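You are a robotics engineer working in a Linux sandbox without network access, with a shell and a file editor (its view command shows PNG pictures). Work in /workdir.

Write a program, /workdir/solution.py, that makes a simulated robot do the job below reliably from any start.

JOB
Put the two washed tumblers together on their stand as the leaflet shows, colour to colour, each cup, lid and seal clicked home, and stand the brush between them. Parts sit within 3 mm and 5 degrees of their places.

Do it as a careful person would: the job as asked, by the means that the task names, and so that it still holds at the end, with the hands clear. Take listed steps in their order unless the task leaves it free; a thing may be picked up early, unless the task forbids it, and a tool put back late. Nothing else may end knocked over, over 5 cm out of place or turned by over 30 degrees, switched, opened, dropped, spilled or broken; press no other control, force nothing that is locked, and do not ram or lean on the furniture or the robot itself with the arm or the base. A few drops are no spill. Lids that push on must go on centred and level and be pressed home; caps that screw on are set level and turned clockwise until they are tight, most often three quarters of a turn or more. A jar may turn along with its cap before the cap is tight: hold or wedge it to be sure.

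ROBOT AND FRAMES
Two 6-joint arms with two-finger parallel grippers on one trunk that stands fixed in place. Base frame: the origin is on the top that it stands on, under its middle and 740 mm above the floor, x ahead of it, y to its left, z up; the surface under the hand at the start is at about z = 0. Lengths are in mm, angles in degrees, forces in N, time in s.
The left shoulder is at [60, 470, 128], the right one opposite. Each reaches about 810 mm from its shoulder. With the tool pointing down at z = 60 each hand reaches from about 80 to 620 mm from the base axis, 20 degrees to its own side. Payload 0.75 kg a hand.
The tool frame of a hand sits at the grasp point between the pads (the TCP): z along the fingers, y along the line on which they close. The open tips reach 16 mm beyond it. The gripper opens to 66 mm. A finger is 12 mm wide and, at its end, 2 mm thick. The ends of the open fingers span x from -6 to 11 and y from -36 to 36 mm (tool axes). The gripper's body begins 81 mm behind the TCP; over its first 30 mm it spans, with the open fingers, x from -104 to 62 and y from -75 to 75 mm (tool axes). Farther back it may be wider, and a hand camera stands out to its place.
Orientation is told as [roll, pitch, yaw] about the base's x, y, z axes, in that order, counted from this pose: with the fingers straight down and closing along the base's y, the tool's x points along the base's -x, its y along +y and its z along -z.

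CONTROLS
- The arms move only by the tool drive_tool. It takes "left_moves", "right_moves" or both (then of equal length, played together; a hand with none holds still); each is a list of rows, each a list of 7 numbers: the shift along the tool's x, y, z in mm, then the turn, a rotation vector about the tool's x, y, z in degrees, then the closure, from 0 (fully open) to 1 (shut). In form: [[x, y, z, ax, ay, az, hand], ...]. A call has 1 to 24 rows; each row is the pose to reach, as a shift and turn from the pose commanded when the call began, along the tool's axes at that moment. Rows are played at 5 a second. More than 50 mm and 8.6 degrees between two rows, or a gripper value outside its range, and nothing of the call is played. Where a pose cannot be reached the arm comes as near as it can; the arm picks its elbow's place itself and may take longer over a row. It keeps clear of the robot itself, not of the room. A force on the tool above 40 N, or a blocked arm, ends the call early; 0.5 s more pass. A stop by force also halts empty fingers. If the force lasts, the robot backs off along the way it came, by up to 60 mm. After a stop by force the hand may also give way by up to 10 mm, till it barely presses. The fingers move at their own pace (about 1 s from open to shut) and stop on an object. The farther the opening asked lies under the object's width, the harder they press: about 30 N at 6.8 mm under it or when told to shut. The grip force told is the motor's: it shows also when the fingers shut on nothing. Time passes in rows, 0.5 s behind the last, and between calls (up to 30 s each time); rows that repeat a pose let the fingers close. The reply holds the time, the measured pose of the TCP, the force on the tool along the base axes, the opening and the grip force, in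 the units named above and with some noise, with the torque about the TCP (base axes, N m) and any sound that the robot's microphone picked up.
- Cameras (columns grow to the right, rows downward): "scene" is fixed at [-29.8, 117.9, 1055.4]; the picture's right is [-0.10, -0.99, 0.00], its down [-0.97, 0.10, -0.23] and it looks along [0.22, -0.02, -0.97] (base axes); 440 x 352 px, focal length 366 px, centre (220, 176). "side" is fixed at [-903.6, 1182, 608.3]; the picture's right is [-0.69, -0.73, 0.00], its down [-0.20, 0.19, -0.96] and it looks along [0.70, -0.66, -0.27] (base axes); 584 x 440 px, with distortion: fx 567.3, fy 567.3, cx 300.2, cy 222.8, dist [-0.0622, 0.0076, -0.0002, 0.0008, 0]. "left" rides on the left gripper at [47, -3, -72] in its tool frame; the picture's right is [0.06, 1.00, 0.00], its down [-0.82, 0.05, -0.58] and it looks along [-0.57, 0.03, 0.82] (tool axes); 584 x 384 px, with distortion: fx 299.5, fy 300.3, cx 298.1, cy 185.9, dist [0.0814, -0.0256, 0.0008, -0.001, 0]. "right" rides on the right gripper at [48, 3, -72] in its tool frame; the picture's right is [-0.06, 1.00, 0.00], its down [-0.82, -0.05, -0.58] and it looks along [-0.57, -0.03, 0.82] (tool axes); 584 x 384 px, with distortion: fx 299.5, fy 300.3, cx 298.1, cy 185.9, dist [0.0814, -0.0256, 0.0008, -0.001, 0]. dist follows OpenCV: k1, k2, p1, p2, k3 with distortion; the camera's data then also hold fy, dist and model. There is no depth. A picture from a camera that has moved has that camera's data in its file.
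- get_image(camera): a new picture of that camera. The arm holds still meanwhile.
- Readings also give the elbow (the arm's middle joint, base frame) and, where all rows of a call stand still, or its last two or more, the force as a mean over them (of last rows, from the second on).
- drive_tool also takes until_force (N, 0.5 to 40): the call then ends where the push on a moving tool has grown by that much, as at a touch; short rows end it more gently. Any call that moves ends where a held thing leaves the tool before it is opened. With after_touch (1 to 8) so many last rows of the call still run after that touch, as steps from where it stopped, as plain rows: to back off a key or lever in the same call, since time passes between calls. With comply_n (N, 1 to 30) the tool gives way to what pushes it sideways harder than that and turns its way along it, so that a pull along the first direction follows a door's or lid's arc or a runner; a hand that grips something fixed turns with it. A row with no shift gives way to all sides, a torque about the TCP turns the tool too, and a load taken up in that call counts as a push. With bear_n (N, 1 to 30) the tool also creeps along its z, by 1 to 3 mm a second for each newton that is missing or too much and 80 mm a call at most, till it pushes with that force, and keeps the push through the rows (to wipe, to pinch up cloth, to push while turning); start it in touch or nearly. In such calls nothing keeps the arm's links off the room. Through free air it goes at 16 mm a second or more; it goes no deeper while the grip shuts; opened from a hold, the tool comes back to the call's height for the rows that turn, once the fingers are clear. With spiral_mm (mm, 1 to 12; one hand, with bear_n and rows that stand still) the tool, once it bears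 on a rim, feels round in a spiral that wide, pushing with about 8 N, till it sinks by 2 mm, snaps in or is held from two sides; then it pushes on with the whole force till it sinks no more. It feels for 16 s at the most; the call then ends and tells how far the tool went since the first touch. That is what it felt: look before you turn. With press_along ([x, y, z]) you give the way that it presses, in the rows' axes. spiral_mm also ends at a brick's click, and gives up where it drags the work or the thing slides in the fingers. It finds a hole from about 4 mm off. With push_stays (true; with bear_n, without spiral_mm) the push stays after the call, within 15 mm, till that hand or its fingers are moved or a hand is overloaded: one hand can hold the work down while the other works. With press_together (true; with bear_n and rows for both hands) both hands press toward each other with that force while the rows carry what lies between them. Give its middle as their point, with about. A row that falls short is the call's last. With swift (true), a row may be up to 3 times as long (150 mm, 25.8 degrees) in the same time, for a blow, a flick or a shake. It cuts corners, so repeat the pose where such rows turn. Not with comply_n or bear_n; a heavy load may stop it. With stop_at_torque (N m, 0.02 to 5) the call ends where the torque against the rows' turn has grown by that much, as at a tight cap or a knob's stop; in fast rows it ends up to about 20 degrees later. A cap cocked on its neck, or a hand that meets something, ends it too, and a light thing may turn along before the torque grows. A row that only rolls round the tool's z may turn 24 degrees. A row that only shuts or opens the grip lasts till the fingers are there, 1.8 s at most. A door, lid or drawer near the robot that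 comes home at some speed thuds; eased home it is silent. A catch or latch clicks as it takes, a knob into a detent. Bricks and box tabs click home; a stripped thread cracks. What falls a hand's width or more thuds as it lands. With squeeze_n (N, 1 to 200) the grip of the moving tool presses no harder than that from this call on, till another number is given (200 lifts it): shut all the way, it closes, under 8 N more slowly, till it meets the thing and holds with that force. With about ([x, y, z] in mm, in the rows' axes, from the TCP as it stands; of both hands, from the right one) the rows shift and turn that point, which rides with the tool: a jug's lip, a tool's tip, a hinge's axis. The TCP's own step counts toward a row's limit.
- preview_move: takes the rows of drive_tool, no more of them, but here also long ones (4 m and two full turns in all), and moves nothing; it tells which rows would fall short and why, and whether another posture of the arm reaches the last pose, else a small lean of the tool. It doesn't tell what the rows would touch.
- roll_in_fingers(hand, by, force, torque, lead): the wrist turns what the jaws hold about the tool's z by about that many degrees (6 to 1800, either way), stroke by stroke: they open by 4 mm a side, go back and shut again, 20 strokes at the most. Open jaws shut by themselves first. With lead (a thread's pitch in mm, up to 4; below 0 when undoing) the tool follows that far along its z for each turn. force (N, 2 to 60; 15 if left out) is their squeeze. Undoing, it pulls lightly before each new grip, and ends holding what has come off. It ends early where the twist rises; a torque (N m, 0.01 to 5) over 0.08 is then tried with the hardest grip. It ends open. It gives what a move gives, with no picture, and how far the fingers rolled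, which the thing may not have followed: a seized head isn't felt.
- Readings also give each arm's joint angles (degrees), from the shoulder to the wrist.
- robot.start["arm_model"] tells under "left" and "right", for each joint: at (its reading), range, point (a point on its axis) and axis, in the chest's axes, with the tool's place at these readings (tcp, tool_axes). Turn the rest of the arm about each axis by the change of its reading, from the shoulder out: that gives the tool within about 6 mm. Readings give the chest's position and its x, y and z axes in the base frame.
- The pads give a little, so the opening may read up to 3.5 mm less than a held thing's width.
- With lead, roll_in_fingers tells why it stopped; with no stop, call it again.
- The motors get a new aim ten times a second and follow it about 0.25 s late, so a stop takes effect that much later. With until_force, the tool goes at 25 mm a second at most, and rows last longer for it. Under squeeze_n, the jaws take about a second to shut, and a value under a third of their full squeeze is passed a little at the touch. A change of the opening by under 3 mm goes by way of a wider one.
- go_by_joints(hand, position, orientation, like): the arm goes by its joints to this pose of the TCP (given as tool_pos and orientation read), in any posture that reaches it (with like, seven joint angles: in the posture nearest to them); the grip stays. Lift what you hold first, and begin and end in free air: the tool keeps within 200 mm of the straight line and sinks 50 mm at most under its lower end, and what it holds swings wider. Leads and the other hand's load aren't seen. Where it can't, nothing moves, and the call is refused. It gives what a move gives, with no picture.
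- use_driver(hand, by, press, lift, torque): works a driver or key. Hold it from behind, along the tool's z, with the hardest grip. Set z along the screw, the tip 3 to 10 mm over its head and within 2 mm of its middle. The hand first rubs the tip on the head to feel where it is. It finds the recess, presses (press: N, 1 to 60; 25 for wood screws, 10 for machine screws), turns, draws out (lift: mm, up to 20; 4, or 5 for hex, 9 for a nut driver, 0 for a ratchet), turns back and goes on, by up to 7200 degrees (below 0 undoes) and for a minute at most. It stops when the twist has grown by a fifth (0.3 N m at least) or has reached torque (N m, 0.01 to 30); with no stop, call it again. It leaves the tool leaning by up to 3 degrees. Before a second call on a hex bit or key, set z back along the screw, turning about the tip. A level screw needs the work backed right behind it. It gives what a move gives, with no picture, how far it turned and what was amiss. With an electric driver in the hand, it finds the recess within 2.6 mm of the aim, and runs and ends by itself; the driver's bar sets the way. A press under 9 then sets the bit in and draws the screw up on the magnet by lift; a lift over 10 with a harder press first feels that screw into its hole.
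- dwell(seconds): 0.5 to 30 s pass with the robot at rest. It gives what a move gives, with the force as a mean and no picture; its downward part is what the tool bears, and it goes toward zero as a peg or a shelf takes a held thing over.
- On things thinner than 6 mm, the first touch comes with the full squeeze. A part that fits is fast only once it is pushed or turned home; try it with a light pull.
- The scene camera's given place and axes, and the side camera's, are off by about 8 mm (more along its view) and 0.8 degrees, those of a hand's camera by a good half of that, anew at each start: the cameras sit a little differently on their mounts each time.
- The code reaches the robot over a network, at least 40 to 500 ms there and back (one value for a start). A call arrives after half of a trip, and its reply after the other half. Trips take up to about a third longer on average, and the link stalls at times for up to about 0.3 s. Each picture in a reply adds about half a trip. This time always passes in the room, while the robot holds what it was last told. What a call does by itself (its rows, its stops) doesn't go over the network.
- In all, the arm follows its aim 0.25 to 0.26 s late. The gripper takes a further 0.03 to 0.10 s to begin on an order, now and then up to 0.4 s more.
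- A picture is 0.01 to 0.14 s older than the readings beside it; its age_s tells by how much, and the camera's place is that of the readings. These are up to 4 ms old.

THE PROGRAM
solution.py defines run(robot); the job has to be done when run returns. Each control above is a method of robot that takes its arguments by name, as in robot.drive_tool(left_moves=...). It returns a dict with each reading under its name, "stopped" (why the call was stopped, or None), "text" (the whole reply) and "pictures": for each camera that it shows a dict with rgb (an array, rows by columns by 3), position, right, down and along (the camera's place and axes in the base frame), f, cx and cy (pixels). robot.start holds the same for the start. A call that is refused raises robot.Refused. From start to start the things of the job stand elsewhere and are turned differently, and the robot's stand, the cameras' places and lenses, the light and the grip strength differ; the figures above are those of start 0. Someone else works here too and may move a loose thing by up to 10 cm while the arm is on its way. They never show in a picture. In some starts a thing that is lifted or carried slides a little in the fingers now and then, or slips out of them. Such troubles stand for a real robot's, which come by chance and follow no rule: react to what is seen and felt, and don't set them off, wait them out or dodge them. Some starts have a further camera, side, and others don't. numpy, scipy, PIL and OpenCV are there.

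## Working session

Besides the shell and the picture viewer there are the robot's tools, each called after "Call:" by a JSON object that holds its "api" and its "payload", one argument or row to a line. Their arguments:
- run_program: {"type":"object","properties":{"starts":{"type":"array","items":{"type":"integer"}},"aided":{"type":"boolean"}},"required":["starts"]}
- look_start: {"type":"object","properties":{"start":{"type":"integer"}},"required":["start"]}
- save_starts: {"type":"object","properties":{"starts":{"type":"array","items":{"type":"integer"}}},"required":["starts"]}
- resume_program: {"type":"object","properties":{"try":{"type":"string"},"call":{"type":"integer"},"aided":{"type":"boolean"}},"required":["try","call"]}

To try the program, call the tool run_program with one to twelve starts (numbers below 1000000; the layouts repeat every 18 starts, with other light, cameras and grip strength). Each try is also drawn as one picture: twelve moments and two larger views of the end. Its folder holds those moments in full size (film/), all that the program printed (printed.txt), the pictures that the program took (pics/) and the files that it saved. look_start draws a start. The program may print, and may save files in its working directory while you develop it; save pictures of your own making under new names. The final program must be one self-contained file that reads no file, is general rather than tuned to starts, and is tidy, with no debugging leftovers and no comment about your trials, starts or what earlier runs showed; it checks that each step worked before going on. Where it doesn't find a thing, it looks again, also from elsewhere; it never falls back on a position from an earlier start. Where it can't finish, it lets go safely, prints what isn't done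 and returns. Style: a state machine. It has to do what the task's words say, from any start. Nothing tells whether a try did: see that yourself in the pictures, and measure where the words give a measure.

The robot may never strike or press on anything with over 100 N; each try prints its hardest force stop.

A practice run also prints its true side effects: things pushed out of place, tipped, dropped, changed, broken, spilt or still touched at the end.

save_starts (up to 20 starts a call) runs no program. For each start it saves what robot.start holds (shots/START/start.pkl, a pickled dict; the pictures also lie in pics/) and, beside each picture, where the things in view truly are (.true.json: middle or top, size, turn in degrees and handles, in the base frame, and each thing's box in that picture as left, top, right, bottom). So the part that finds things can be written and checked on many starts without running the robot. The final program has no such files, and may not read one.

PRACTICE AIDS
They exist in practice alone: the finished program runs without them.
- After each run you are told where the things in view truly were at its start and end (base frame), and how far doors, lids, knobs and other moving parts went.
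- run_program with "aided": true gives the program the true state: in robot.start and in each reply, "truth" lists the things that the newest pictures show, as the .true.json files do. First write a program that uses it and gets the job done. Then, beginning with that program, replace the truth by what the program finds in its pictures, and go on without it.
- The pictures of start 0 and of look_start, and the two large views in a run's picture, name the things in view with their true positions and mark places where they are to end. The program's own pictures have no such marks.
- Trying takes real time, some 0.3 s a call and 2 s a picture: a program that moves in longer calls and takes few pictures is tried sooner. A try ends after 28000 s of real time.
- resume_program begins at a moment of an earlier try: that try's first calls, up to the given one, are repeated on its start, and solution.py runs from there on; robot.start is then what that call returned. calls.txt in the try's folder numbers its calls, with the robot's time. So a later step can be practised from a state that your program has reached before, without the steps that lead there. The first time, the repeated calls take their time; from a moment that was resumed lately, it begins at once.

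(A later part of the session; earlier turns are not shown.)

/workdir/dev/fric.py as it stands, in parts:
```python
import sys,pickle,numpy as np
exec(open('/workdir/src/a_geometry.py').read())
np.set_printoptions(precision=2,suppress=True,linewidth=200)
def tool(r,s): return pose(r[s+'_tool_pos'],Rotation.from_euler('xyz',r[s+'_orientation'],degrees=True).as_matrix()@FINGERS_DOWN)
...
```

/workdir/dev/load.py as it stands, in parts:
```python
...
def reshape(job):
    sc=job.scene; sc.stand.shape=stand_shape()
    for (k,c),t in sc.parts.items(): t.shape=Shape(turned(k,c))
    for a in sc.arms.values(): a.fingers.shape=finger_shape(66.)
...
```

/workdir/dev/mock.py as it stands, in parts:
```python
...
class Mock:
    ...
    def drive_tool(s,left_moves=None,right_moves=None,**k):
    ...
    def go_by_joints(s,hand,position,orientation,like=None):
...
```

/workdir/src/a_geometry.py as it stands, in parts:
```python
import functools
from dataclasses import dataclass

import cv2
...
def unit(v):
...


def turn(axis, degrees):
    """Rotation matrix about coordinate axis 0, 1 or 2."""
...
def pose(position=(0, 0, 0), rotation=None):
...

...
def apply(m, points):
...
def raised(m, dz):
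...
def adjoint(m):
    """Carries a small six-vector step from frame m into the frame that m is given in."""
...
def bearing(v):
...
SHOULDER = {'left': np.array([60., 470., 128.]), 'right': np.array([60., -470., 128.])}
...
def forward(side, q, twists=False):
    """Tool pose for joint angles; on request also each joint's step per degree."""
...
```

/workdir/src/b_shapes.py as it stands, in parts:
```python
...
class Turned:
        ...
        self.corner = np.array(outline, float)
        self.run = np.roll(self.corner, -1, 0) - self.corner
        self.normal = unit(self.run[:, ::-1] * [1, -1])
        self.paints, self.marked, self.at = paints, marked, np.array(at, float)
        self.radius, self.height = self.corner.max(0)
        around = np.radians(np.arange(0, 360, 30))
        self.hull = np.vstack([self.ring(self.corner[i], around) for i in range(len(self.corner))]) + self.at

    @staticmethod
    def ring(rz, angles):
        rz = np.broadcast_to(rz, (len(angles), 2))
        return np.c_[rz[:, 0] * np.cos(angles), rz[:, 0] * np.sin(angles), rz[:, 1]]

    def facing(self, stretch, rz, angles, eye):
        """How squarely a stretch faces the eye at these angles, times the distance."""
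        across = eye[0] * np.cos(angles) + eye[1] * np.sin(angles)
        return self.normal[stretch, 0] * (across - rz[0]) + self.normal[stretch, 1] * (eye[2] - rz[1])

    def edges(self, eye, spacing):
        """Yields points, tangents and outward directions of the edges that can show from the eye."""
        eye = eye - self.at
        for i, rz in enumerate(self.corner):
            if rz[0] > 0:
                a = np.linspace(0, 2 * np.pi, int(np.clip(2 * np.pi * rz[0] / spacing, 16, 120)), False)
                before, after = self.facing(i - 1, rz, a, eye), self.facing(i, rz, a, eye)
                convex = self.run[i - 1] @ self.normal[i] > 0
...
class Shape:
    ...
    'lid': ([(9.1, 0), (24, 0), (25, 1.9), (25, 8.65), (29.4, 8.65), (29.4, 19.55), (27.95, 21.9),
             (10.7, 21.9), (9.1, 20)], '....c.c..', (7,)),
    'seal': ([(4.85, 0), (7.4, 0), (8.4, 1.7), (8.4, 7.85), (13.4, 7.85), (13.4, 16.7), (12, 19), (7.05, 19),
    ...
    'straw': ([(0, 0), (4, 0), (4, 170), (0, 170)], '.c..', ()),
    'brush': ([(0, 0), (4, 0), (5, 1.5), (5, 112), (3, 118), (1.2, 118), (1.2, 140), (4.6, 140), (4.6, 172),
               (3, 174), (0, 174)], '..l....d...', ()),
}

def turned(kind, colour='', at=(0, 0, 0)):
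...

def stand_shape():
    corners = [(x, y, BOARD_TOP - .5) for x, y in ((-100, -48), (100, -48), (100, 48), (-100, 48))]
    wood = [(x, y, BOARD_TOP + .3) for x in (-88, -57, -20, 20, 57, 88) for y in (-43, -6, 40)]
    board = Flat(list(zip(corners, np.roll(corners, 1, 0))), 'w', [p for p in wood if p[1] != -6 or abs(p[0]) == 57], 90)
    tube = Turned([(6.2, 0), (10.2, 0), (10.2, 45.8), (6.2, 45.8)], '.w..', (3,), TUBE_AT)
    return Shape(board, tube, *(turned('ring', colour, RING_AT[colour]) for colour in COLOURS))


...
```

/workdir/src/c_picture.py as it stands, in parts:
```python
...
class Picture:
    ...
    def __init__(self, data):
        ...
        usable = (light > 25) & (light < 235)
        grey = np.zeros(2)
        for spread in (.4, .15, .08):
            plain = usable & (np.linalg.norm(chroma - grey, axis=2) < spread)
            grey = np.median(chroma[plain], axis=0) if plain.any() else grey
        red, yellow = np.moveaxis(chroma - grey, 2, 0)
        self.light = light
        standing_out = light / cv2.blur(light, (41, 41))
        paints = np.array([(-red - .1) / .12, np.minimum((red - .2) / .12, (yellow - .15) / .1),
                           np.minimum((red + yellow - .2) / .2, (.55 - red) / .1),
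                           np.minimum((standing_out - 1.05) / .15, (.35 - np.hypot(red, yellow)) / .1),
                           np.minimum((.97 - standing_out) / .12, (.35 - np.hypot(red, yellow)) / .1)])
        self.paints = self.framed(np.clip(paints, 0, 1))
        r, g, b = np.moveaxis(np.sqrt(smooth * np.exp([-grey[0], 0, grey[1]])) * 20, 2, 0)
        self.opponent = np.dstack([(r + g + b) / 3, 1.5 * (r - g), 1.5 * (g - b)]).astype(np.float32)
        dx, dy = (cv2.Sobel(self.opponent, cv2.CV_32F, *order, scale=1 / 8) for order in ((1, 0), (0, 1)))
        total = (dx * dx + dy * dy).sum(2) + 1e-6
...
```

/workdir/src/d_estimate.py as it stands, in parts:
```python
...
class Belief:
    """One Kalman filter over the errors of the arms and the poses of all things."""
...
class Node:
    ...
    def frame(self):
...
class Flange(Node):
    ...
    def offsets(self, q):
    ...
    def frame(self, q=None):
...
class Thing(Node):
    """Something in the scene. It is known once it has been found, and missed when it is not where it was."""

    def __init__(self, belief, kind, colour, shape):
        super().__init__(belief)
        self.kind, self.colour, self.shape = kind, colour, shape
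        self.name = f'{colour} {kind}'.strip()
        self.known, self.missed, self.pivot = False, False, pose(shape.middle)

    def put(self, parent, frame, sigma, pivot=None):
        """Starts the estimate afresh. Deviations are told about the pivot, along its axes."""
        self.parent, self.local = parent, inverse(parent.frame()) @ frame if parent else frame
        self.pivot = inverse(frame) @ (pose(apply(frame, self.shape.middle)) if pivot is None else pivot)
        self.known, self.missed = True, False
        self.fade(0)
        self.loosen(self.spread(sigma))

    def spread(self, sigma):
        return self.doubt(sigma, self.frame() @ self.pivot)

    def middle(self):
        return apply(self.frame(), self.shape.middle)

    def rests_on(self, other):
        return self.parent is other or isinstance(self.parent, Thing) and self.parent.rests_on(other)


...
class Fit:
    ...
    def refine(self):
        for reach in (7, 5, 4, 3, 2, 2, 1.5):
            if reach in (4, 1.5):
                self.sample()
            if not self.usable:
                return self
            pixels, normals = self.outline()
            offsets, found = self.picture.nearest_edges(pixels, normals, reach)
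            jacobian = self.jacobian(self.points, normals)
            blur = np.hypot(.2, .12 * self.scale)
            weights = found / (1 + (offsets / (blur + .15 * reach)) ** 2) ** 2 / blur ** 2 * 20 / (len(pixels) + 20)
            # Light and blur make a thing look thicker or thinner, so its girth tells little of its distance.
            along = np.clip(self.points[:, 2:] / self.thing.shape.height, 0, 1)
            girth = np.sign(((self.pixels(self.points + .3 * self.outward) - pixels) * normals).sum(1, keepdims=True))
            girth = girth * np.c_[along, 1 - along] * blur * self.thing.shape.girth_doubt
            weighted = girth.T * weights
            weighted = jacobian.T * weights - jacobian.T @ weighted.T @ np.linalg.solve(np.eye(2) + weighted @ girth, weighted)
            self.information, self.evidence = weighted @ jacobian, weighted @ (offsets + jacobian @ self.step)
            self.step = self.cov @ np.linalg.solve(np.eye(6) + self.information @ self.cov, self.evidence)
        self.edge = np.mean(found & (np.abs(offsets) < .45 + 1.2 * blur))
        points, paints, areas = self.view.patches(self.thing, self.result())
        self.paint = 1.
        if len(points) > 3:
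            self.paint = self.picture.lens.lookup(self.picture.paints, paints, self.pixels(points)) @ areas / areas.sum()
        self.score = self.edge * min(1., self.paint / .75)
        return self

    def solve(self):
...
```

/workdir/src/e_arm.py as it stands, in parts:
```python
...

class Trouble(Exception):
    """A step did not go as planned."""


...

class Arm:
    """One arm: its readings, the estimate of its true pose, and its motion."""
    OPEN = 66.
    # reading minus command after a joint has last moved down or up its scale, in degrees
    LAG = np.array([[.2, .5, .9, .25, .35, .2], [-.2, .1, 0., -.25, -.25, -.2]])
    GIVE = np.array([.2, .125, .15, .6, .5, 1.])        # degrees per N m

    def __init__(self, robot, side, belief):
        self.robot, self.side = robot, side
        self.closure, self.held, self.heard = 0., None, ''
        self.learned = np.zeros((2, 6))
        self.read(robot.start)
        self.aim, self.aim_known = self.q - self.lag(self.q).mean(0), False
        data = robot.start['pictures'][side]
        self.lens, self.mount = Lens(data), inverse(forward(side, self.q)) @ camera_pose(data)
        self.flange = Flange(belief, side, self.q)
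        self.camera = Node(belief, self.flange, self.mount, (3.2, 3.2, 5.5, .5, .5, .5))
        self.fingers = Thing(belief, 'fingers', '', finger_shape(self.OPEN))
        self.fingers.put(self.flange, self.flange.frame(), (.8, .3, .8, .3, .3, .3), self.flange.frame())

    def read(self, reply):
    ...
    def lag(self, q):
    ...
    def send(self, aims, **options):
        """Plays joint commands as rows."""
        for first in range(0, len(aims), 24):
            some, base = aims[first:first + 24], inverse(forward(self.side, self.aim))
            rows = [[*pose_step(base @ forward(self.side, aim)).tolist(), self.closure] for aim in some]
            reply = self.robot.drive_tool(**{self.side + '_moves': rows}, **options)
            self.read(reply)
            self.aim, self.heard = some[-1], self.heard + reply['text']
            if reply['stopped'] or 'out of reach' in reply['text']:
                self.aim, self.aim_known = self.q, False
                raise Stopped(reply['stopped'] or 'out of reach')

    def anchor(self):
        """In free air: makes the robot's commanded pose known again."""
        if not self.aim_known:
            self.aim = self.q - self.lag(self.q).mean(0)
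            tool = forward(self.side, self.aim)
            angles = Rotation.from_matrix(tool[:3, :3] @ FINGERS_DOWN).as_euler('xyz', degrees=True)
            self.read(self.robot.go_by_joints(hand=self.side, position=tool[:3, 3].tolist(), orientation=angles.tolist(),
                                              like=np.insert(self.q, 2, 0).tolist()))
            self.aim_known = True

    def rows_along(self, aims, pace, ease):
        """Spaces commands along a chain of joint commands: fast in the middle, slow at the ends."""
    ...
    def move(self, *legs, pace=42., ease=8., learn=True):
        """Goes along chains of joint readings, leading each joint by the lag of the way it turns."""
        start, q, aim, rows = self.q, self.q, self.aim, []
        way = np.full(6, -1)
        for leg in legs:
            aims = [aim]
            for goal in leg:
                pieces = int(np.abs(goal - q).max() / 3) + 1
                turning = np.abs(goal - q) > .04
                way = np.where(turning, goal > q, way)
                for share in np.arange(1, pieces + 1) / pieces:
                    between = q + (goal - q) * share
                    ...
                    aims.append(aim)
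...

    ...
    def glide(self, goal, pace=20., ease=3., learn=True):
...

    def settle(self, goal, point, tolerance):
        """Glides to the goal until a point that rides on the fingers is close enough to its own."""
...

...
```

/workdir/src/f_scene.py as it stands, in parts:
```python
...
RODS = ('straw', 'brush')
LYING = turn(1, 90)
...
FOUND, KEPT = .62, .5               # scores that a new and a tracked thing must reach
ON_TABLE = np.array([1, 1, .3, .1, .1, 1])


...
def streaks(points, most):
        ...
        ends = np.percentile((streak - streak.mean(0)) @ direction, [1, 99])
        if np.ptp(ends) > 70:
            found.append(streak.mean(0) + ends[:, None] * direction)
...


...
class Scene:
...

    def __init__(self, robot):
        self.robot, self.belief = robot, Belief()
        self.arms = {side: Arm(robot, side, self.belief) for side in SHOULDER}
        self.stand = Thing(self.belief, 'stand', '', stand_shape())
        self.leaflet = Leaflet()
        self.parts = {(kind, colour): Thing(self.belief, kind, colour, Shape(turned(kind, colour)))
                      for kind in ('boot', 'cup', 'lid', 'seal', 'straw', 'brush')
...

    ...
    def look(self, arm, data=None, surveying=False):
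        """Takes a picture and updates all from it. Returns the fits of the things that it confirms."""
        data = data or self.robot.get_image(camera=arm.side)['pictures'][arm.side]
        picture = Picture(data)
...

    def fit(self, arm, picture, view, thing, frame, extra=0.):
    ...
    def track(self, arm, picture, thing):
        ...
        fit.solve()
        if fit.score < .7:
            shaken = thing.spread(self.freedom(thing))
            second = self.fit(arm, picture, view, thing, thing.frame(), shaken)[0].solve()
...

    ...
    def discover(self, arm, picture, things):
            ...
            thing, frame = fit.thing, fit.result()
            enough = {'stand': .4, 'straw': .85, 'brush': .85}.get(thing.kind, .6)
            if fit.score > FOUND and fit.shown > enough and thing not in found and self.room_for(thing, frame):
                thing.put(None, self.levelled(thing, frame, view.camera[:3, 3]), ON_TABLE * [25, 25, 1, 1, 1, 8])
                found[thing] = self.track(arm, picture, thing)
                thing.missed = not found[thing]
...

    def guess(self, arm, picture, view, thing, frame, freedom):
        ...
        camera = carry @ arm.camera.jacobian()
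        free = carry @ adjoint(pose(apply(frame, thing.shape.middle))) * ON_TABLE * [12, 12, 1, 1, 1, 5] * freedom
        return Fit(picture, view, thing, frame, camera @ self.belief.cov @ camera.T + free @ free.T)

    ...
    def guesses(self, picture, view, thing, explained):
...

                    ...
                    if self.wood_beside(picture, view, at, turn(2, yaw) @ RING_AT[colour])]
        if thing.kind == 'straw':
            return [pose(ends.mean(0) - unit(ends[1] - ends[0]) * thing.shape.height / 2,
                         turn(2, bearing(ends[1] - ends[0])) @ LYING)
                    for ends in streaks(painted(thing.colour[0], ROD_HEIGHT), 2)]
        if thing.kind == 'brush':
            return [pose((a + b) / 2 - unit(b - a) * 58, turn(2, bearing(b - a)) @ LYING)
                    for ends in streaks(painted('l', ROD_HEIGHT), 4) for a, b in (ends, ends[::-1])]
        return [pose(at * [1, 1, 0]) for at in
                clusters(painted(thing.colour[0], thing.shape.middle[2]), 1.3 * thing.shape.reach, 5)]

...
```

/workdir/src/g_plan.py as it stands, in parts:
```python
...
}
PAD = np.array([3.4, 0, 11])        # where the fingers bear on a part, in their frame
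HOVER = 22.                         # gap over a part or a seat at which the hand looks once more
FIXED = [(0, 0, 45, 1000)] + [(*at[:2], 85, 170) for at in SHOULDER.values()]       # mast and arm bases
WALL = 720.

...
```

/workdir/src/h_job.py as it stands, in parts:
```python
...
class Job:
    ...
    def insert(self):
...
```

View /tmp/m.png

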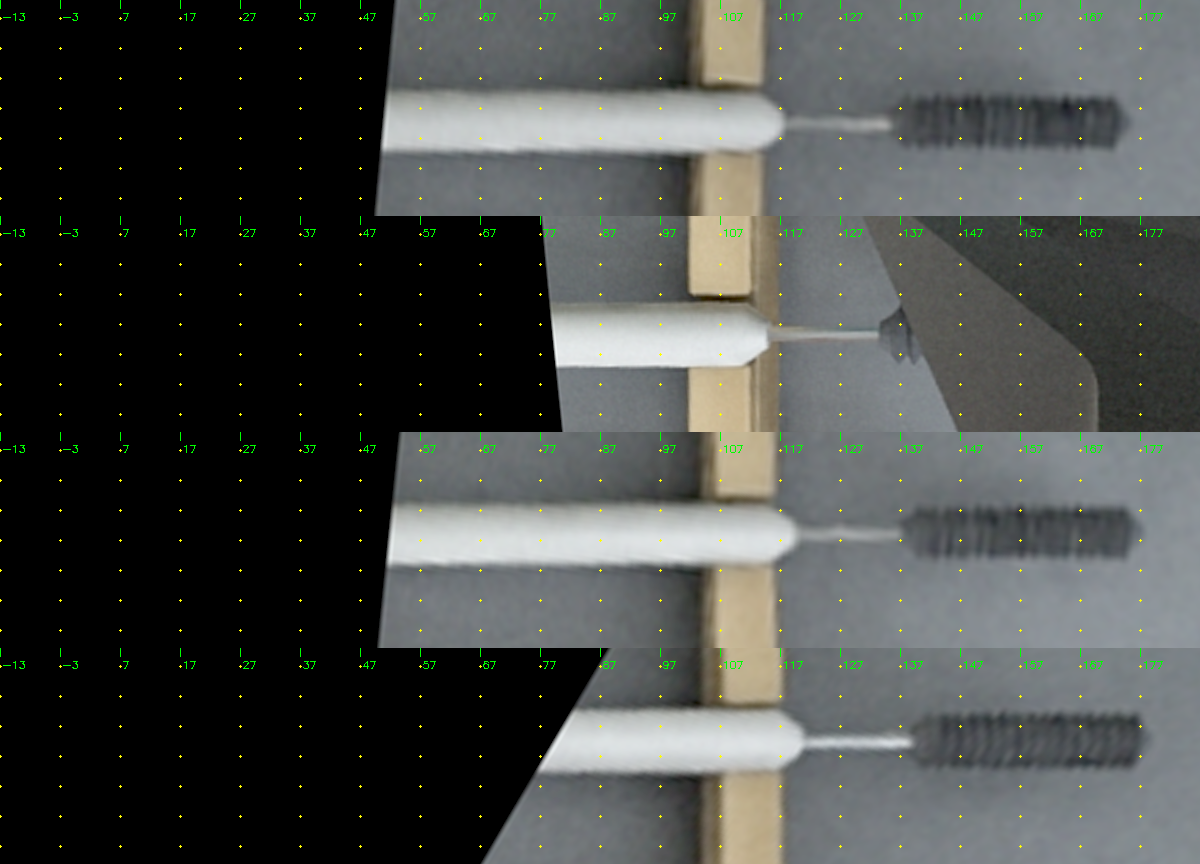

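```bash
cd /workdir; python3 - <<'EOF'
def sub(p,*pairs):
    s=open(p).read()
    for a,b in pairs:
        assert s.count(a)==1,(p,a,s.count(a)); s=s.replace(a,b)
    open(p,'w').write(s)
sub('src/b_shapes.py',
("(10.7, 21.9), (9.1, 20)], '....c.c..', (7,)),","(10.7, 21.9), (9.1, 20.4)], '....c.c..', (8,)),"),
("""    'brush': ([(0, 0), (4, 0), (5, 1.5), (5, 112), (3, 118), (1.2, 118), (1.2, 140), (4.6, 140), (4.6, 172),
               (3, 174), (0, 174)], '..l....d...', ()),
""","""    'brush': ([(0, 0), (3.5, 0), (5, 2), (5, 112), (2.2, 116), (0, 116)], '..l...', ()),
    'bristles': ([(0, 134.5), (1, 134.5), (4, 137), (4, 172), (1, 174), (0, 174)], '..d...', ()),
"""),
("def stand_shape():","""def part_shape(kind, colour):
    return Shape(turned(kind), turned('bristles')) if kind == 'brush' else Shape(turned(kind, colour))


def stand_shape():"""))
sub('src/c_picture.py',("np.minimum((red - .2) / .12, (yellow - .15) / .1)","np.minimum((red - .17) / .12, (yellow - .04) / .1)"))
sub('src/d_estimate.py',("np.abs(offsets) < .45 + 1.2 * blur","np.abs(offsets) < .55 + 1.2 * blur"))
sub('src/e_arm.py',
("class Arm:",'''class Link:
    """Passes calls on to the robot and keeps the sounds that come with its replies."""

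    def __init__(self, robot):
        self.robot, self.sounds = robot, []

    def call(self, control, **arguments):
        try:
            reply = getattr(self.robot, control)(**arguments)
        except self.robot.Refused as refusal:
            raise Trouble(f'{control} was refused: {refusal}') from refusal
        self.sounds += re.findall('snap|pop', str(reply.get('heard', '')))
        return reply


class Arm:'''),
("""    def __init__(self, robot, side, belief):
        self.robot, self.side = robot, side
        self.closure, self.held, self.heard = 0., None, ''
        self.learned = np.zeros((2, 6))
        self.read(robot.start)""","""    def __init__(self, link, side, belief):
        self.link, self.side = link, side
        self.closure, self.held = 0., None
        self.learned = np.zeros((2, 6))
        self.read(link.robot.start)"""),
("data = robot.start['pictures'][side]","data = link.robot.start['pictures'][side]"),
("""    GIVE = ""","""    SLACK = np.array([.06, .1, .06, .04, .04, .1])      # smaller turns are not worth making
    GIVE = """),
("""            reply = self.robot.drive_tool(**{self.side + '_moves': rows}, **options)
            self.read(reply)
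            self.aim, self.heard = some[-1], self.heard + reply['text']
""","""            reply = self.link.call('drive_tool', **{self.side + '_moves': rows}, **options)
            self.read(reply)
            self.aim = some[-1]
"""),
("""            self.read(self.robot.go_by_joints(hand=self.side, position=tool[:3, 3].tolist(), orientation=angles.tolist(),
                                              like=np.insert(self.q, 2, 0).tolist()))""",
"""            self.read(self.link.call('go_by_joints', hand=self.side, position=tool[:3, 3].tolist(),
                                     orientation=angles.tolist(), like=np.insert(self.q, 2, 0).tolist()))"""),
('''"""In free air: makes the robot's commanded pose known again."""''','''"""Makes the robot's commanded pose known again, after the start or a stop."""'''),
("""        start, q, aim, rows = self.q, self.q, self.aim, []
""","""        self.anchor()
        start, q, aim, rows = self.q, self.q, self.aim, []
"""),
("""            aims = [aim]
            for goal in leg:""","""            aims = [aim]
            aim = np.r_[q[0] - self.lag(q)[:, 0].mean(), aim[1:]]
            for goal in leg:"""),
("turning = np.abs(goal - q) > .04","turning = np.abs(goal - q) > self.SLACK"),
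)
s=open('src/e_arm.py').read()
i=s.index("    def settle(self")
s=s[:i]+'''    def creep(self, point, target):
        """Brings a point that rides on the fingers to a target near by.

        The arm only sinks, and the wrist does the sideways part: the big joints stick when they turn back.
        """
        off = target - apply(self.frame(), point)
        q = self.solve(raised(self.frame(), min(off[2], 0)))
        if q is None:
            raise Trouble(f'the {self.side} hand cannot reach its goal')
        if np.hypot(*off[:2]) > .4:
            q[3:5] += np.clip(np.linalg.lstsq(self.twists(target)[:2, 3:5], off[:2], rcond=.15)[0], -1, 1)
        self.move([q], pace=10., ease=4., learn=False)

    def settle(self, goal, point, tolerance):
        """Comes to rest with a point that rides on the fingers over its place in the goal."""
        self.glide(goal)
        for _ in range(4):
            off = apply(goal, point) - apply(self.frame(), point)
            if np.hypot(*off[:2]) > 3.5 or off[2] > 2.5:
                self.glide(raised(goal, 7 * (off[2] > 2.5)))
            elif np.hypot(*off[:2]) > tolerance or off[2] < -1.5:
                self.creep(point, apply(goal, point))
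            else:
                break

    def twists(self, point):
        """How a point on the hand moves and turns per degree of each joint."""
        return adjoint(pose(-point)) @ forward(self.side, self.q + self.flange.offsets(self.q), True)[1]

    def push(self, rest, force):
        """Commands the soft joints so far beyond the rest command that the fingers bear down with a force."""
        lever = self.twists(apply(self.frame(), PAD))[2]
        self.send([rest - self.GIVE * np.degrees(force * lever) / 1000])

    def relax(self):
        """Takes all load off what the fingers touch."""
        self.anchor()
        self.send(self.rows_along([self.aim, self.q - self.lag(self.q).mean(0)], 25., 25.))

    def set_fingers(self, width, squeeze=200.):
        self.anchor()
        self.closure = float(np.clip(1 - width / self.OPEN, 0, 1))
        self.send([self.aim] * 2, squeeze_n=squeeze)
'''
s=s.replace("class Trouble(","PAD = np.array([3.4, 0, 11])        # where the fingers bear on a part, in their frame\n\n\nclass Trouble(",1)
open('src/e_arm.py','w').write(s)
sub('src/a_geometry.py',("import functools\n","import functools\nimport re\n"))
sub('src/f_scene.py',
("""    def __init__(self, robot):
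        self.robot, self.belief = robot, Belief()
        self.arms = {side: Arm(robot, side, self.belief) for side in SHOULDER}""","""    def __init__(self, link):
        self.link, self.belief = link, Belief()
        self.arms = {side: Arm(link, side, self.belief) for side in SHOULDER}"""),
("Shape(turned(kind, colour)))","part_shape(kind, colour))"),
("self.robot.get_image(camera=arm.side)","self.link.call('get_image', camera=arm.side)"),
("""        if fit.score < .7:
""","""        if fit.score < .7 and not thing.fast:
"""),
("""            enough = {'stand': .4, 'straw': .85, 'brush': .85}.get(thing.kind, .6)
""","""            enough = .4 if thing is self.stand or thing.kind in RODS else .6
"""),
("""ON_TABLE * [25, 25, 1, 1, 1, 8])
""","""self.room_to_be(thing, 25, 8))
"""),
("""        free = carry @ adjoint(pose(apply(frame, thing.shape.middle))) * ON_TABLE * [12, 12, 1, 1, 1, 5] * freedom
""","""        free = carry @ adjoint(pose(apply(frame, thing.shape.middle))) * self.room_to_be(thing, 12, 5) * freedom
"""),
("""    @staticmethod
    def freedom(thing):
        \"\"\"How far a thing may have shifted unnoticed.\"\"\"
        if thing.parent is None:
            return ON_TABLE * [8, 8, 1, 1, 1, 5]
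""","""    @staticmethod
    def room_to_be(thing, shift, twist):
        \"\"\"Deviations of a thing on the table. A rod may lie on its rest, beside it or half on it.\"\"\"
        return np.array([shift, shift, 5, 1.5, 1.5, twist] if thing.kind in RODS else [shift, shift, .3, .1, .1, twist])

    def freedom(self, thing):
        \"\"\"How far a thing may have shifted unnoticed.\"\"\"
        if thing.parent is None:
            return self.room_to_be(thing, 8, 5)
"""),
("ON_TABLE = np.array([1, 1, .3, .1, .1, 1])\n",""),
("""        if thing.kind == 'straw':
            return [pose(ends.mean(0) - unit(ends[1] - ends[0]) * thing.shape.height / 2,
                         turn(2, bearing(ends[1] - ends[0])) @ LYING)
                    for ends in streaks(painted(thing.colour[0], ROD_HEIGHT), 2)]
        if thing.kind == 'brush':
            return [pose((a + b) / 2 - unit(b - a) * 58, turn(2, bearing(b - a)) @ LYING)
                    for ends in streaks(painted('l', ROD_HEIGHT), 4) for a, b in (ends, ends[::-1])]
""","""        if thing.kind in RODS:
            paint, length = thing.colour[:1] or 'l', thing.shape.pieces[0].height
            return [pose(b - unit(b - a) * length, turn(2, bearing(b - a)) @ LYING)
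                    for ends in streaks(painted(paint, ROD_HEIGHT), 4) for a, b in (ends, ends[::-1])]
"""),
("if np.ptp(ends) > 70:","if np.ptp(ends) > 45:"),
)
sub('src/d_estimate.py',
('''"""Something in the scene. It is known once it has been found, and missed when it is not where it was."""''',
'''"""Something in the scene: known once found, missed when not where it was, fast when it cannot shift on its parent."""'''),
("self.known, self.missed, self.pivot = False, False, pose(shape.middle)","self.known = self.missed = self.fast = False\n        self.pivot = pose(shape.middle)"),
("self.known, self.missed = True, False","self.known, self.missed, self.fast = True, False, False"))
sub('src/g_plan.py',("PAD = np.array([3.4, 0, 11])        # where the fingers bear on a part, in their frame\n",""))
EOF
sed -i 's/t.shape=Shape(turned(k,c))/t.shape=part_shape(k,c); t.fast=getattr(t,"fast",False)/; s/sc.stand.shape=stand_shape()/sc.stand.shape=stand_shape(); sc.stand.fast=False/' dev/load.py; cat dev/mock.py dev/dbg_route.py
```

```text
"""kinematic mock robot with perfect perception: tests planning on the 18 layouts"""
exec(open('/workdir/dev/load.py').read())
class Refused(Exception): pass
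class Mock:
    Refused=Refused
    def __init__(s,start):
        s.start=start; s.cmd={h:forward(h,np.delete(start[h+'_joint angles'],2)) for h in SHOULDER}; s.w={h:66. for h in SHOULDER}; s.t=0; s.calls=0; s.pics=0
    def reply(s):
        o=dict(stopped=None,text='click',clock=s.t); s.calls+=1
        for h,T in s.cmd.items():
            q=backward(h,T); assert q is not None,'unreachable'
            o.update({h+'_tool_pos':T[:3,3].tolist(),h+'_orientation':Rotation.from_matrix(T[:3,:3]@FINGERS_DOWN).as_euler('xyz',degrees=True).tolist(),h+'_joint angles':np.insert(q,2,0).tolist(),h+'_grip_width':s.w[h],h+'_contact_force':[0,0,0]})
        return o
    def drive_tool(s,left_moves=None,right_moves=None,**k):
        for h,rows in(('left',left_moves),('right',right_moves)):
            if rows:
                P=[np.eye(4)]+[step_pose(np.array(r[:6])) for r in rows]
                for a,b in zip(P,P[1:]):
                    d=pose_step(inverse(a)@b); assert np.linalg.norm(d[:3])<=50 and np.linalg.norm(d[3:])<=8.6,d
                s.cmd[h]=s.cmd[h]@P[-1]; s.w[h]=66*(1-rows[-1][6]); s.t+=.2*len(rows)+.7
                if rows[-1][6]==1: s.w[h]=s.job.handling.width-1
        return s.reply()
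    def go_by_joints(s,hand,position,orientation,like=None):
        s.cmd[hand]=pose(position,Rotation.from_euler('xyz',orientation,degrees=True).as_matrix()@FINGERS_DOWN); s.t+=1; return s.reply()
def setup(i,jit=0):
    s=pickle.load(open(f'/workdir/shots/{i}/start.pkl','rb')); T={t['name']:t for t in json.load(open(f'/workdir/shots/{i}/pics/000_right.true.json'))['things']}
    m=Mock(s); job=m.job=Job(m); sc=job.scene
    for t in sc.things:
        d=T[TRUTH[t.name]]; c=np.array(d['centre'])
        if t.kind in RODS: R=turn(2,d['yaw']+90)@LYING; f=pose(c-R@t.shape.middle,R)
        else: f=pose(c*[1,1,0],turn(2,d['yaw']))
        t.put(None,f,[0]*6)
    d=T['leaflet']; R=turn(2,d['yaw']+90); sc.leaflet.frame=pose(np.array(d['centre'])*[1,1,0]-R@[96,0,0],R)
    def look(arm,data=None,surveying=False):
        m.pics+=1; arm.flange.moved_to(arm.q); return {t:True for t in sc.present()}
    sc.look=look
    return m,job
if __name__=='__main__':
    Arm.lag=lambda s,q:np.zeros((2,6)); Arm.GIVE=Arm.GIVE*0
    for i in map(int,sys.argv[1:]):
        m,job=setup(i); t0=time.time(); out=[]; old=job.planner.plan; ow=job.planner.watch_post
        def plan(part):
            p=old(part); out.append(f'{part.colour[:1]}{part.kind[:2]}:{p.arm.side[0].upper()}{p.lean}({p.cost:.0f})'+('>' if p.spot is not None else '')); return p
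        def wp(*a):
            q=ow(*a)
            if q is None: out.append('NOPOST')
            return q
        job.planner.plan=plan; job.planner.watch_post=wp; job.run(); print(i,' '.join(out),f'| sim {m.t:.0f}s calls {m.calls} pics {m.pics} cpu {time.time()-t0:.0f}',flush=True)
exec(open('/workdir/dev/mock.py').read().split("if __name__")[0])
Arm.lag=lambda s,q:np.zeros((2,6)); Arm.GIVE=Arm.GIVE*0
for i in map(int,sys.argv[1:]):
    m,job=setup(i); old=job.planner.route; n=[0]
    def route(arm,goal):
        try: return old(arm,goal)
        except Trouble:
            sc=job.scene; room=Room(sc,other=(sc.other(arm),sc.other(arm).q)); r2=Room(sc)
            n[0]+=1
            if n[0]<3: print(i,job.part and job.part.name,arm.side,'held',bool(arm.held),'from',arm.frame()[:3,3].round(),arm.q.round(),np.round(room.gaps(arm,arm.q,arm.width)),np.round(r2.gaps(arm,arm.q,arm.width)),'to',arm.frame(goal)[:3,3].round(),goal.round(),np.round(room.gaps(arm,goal,arm.width)),np.round(r2.gaps(arm,goal,arm.width)),'other',sc.other(arm).frame()[:3,3].round())
            raise
    job.planner.route=route; job.run()
```

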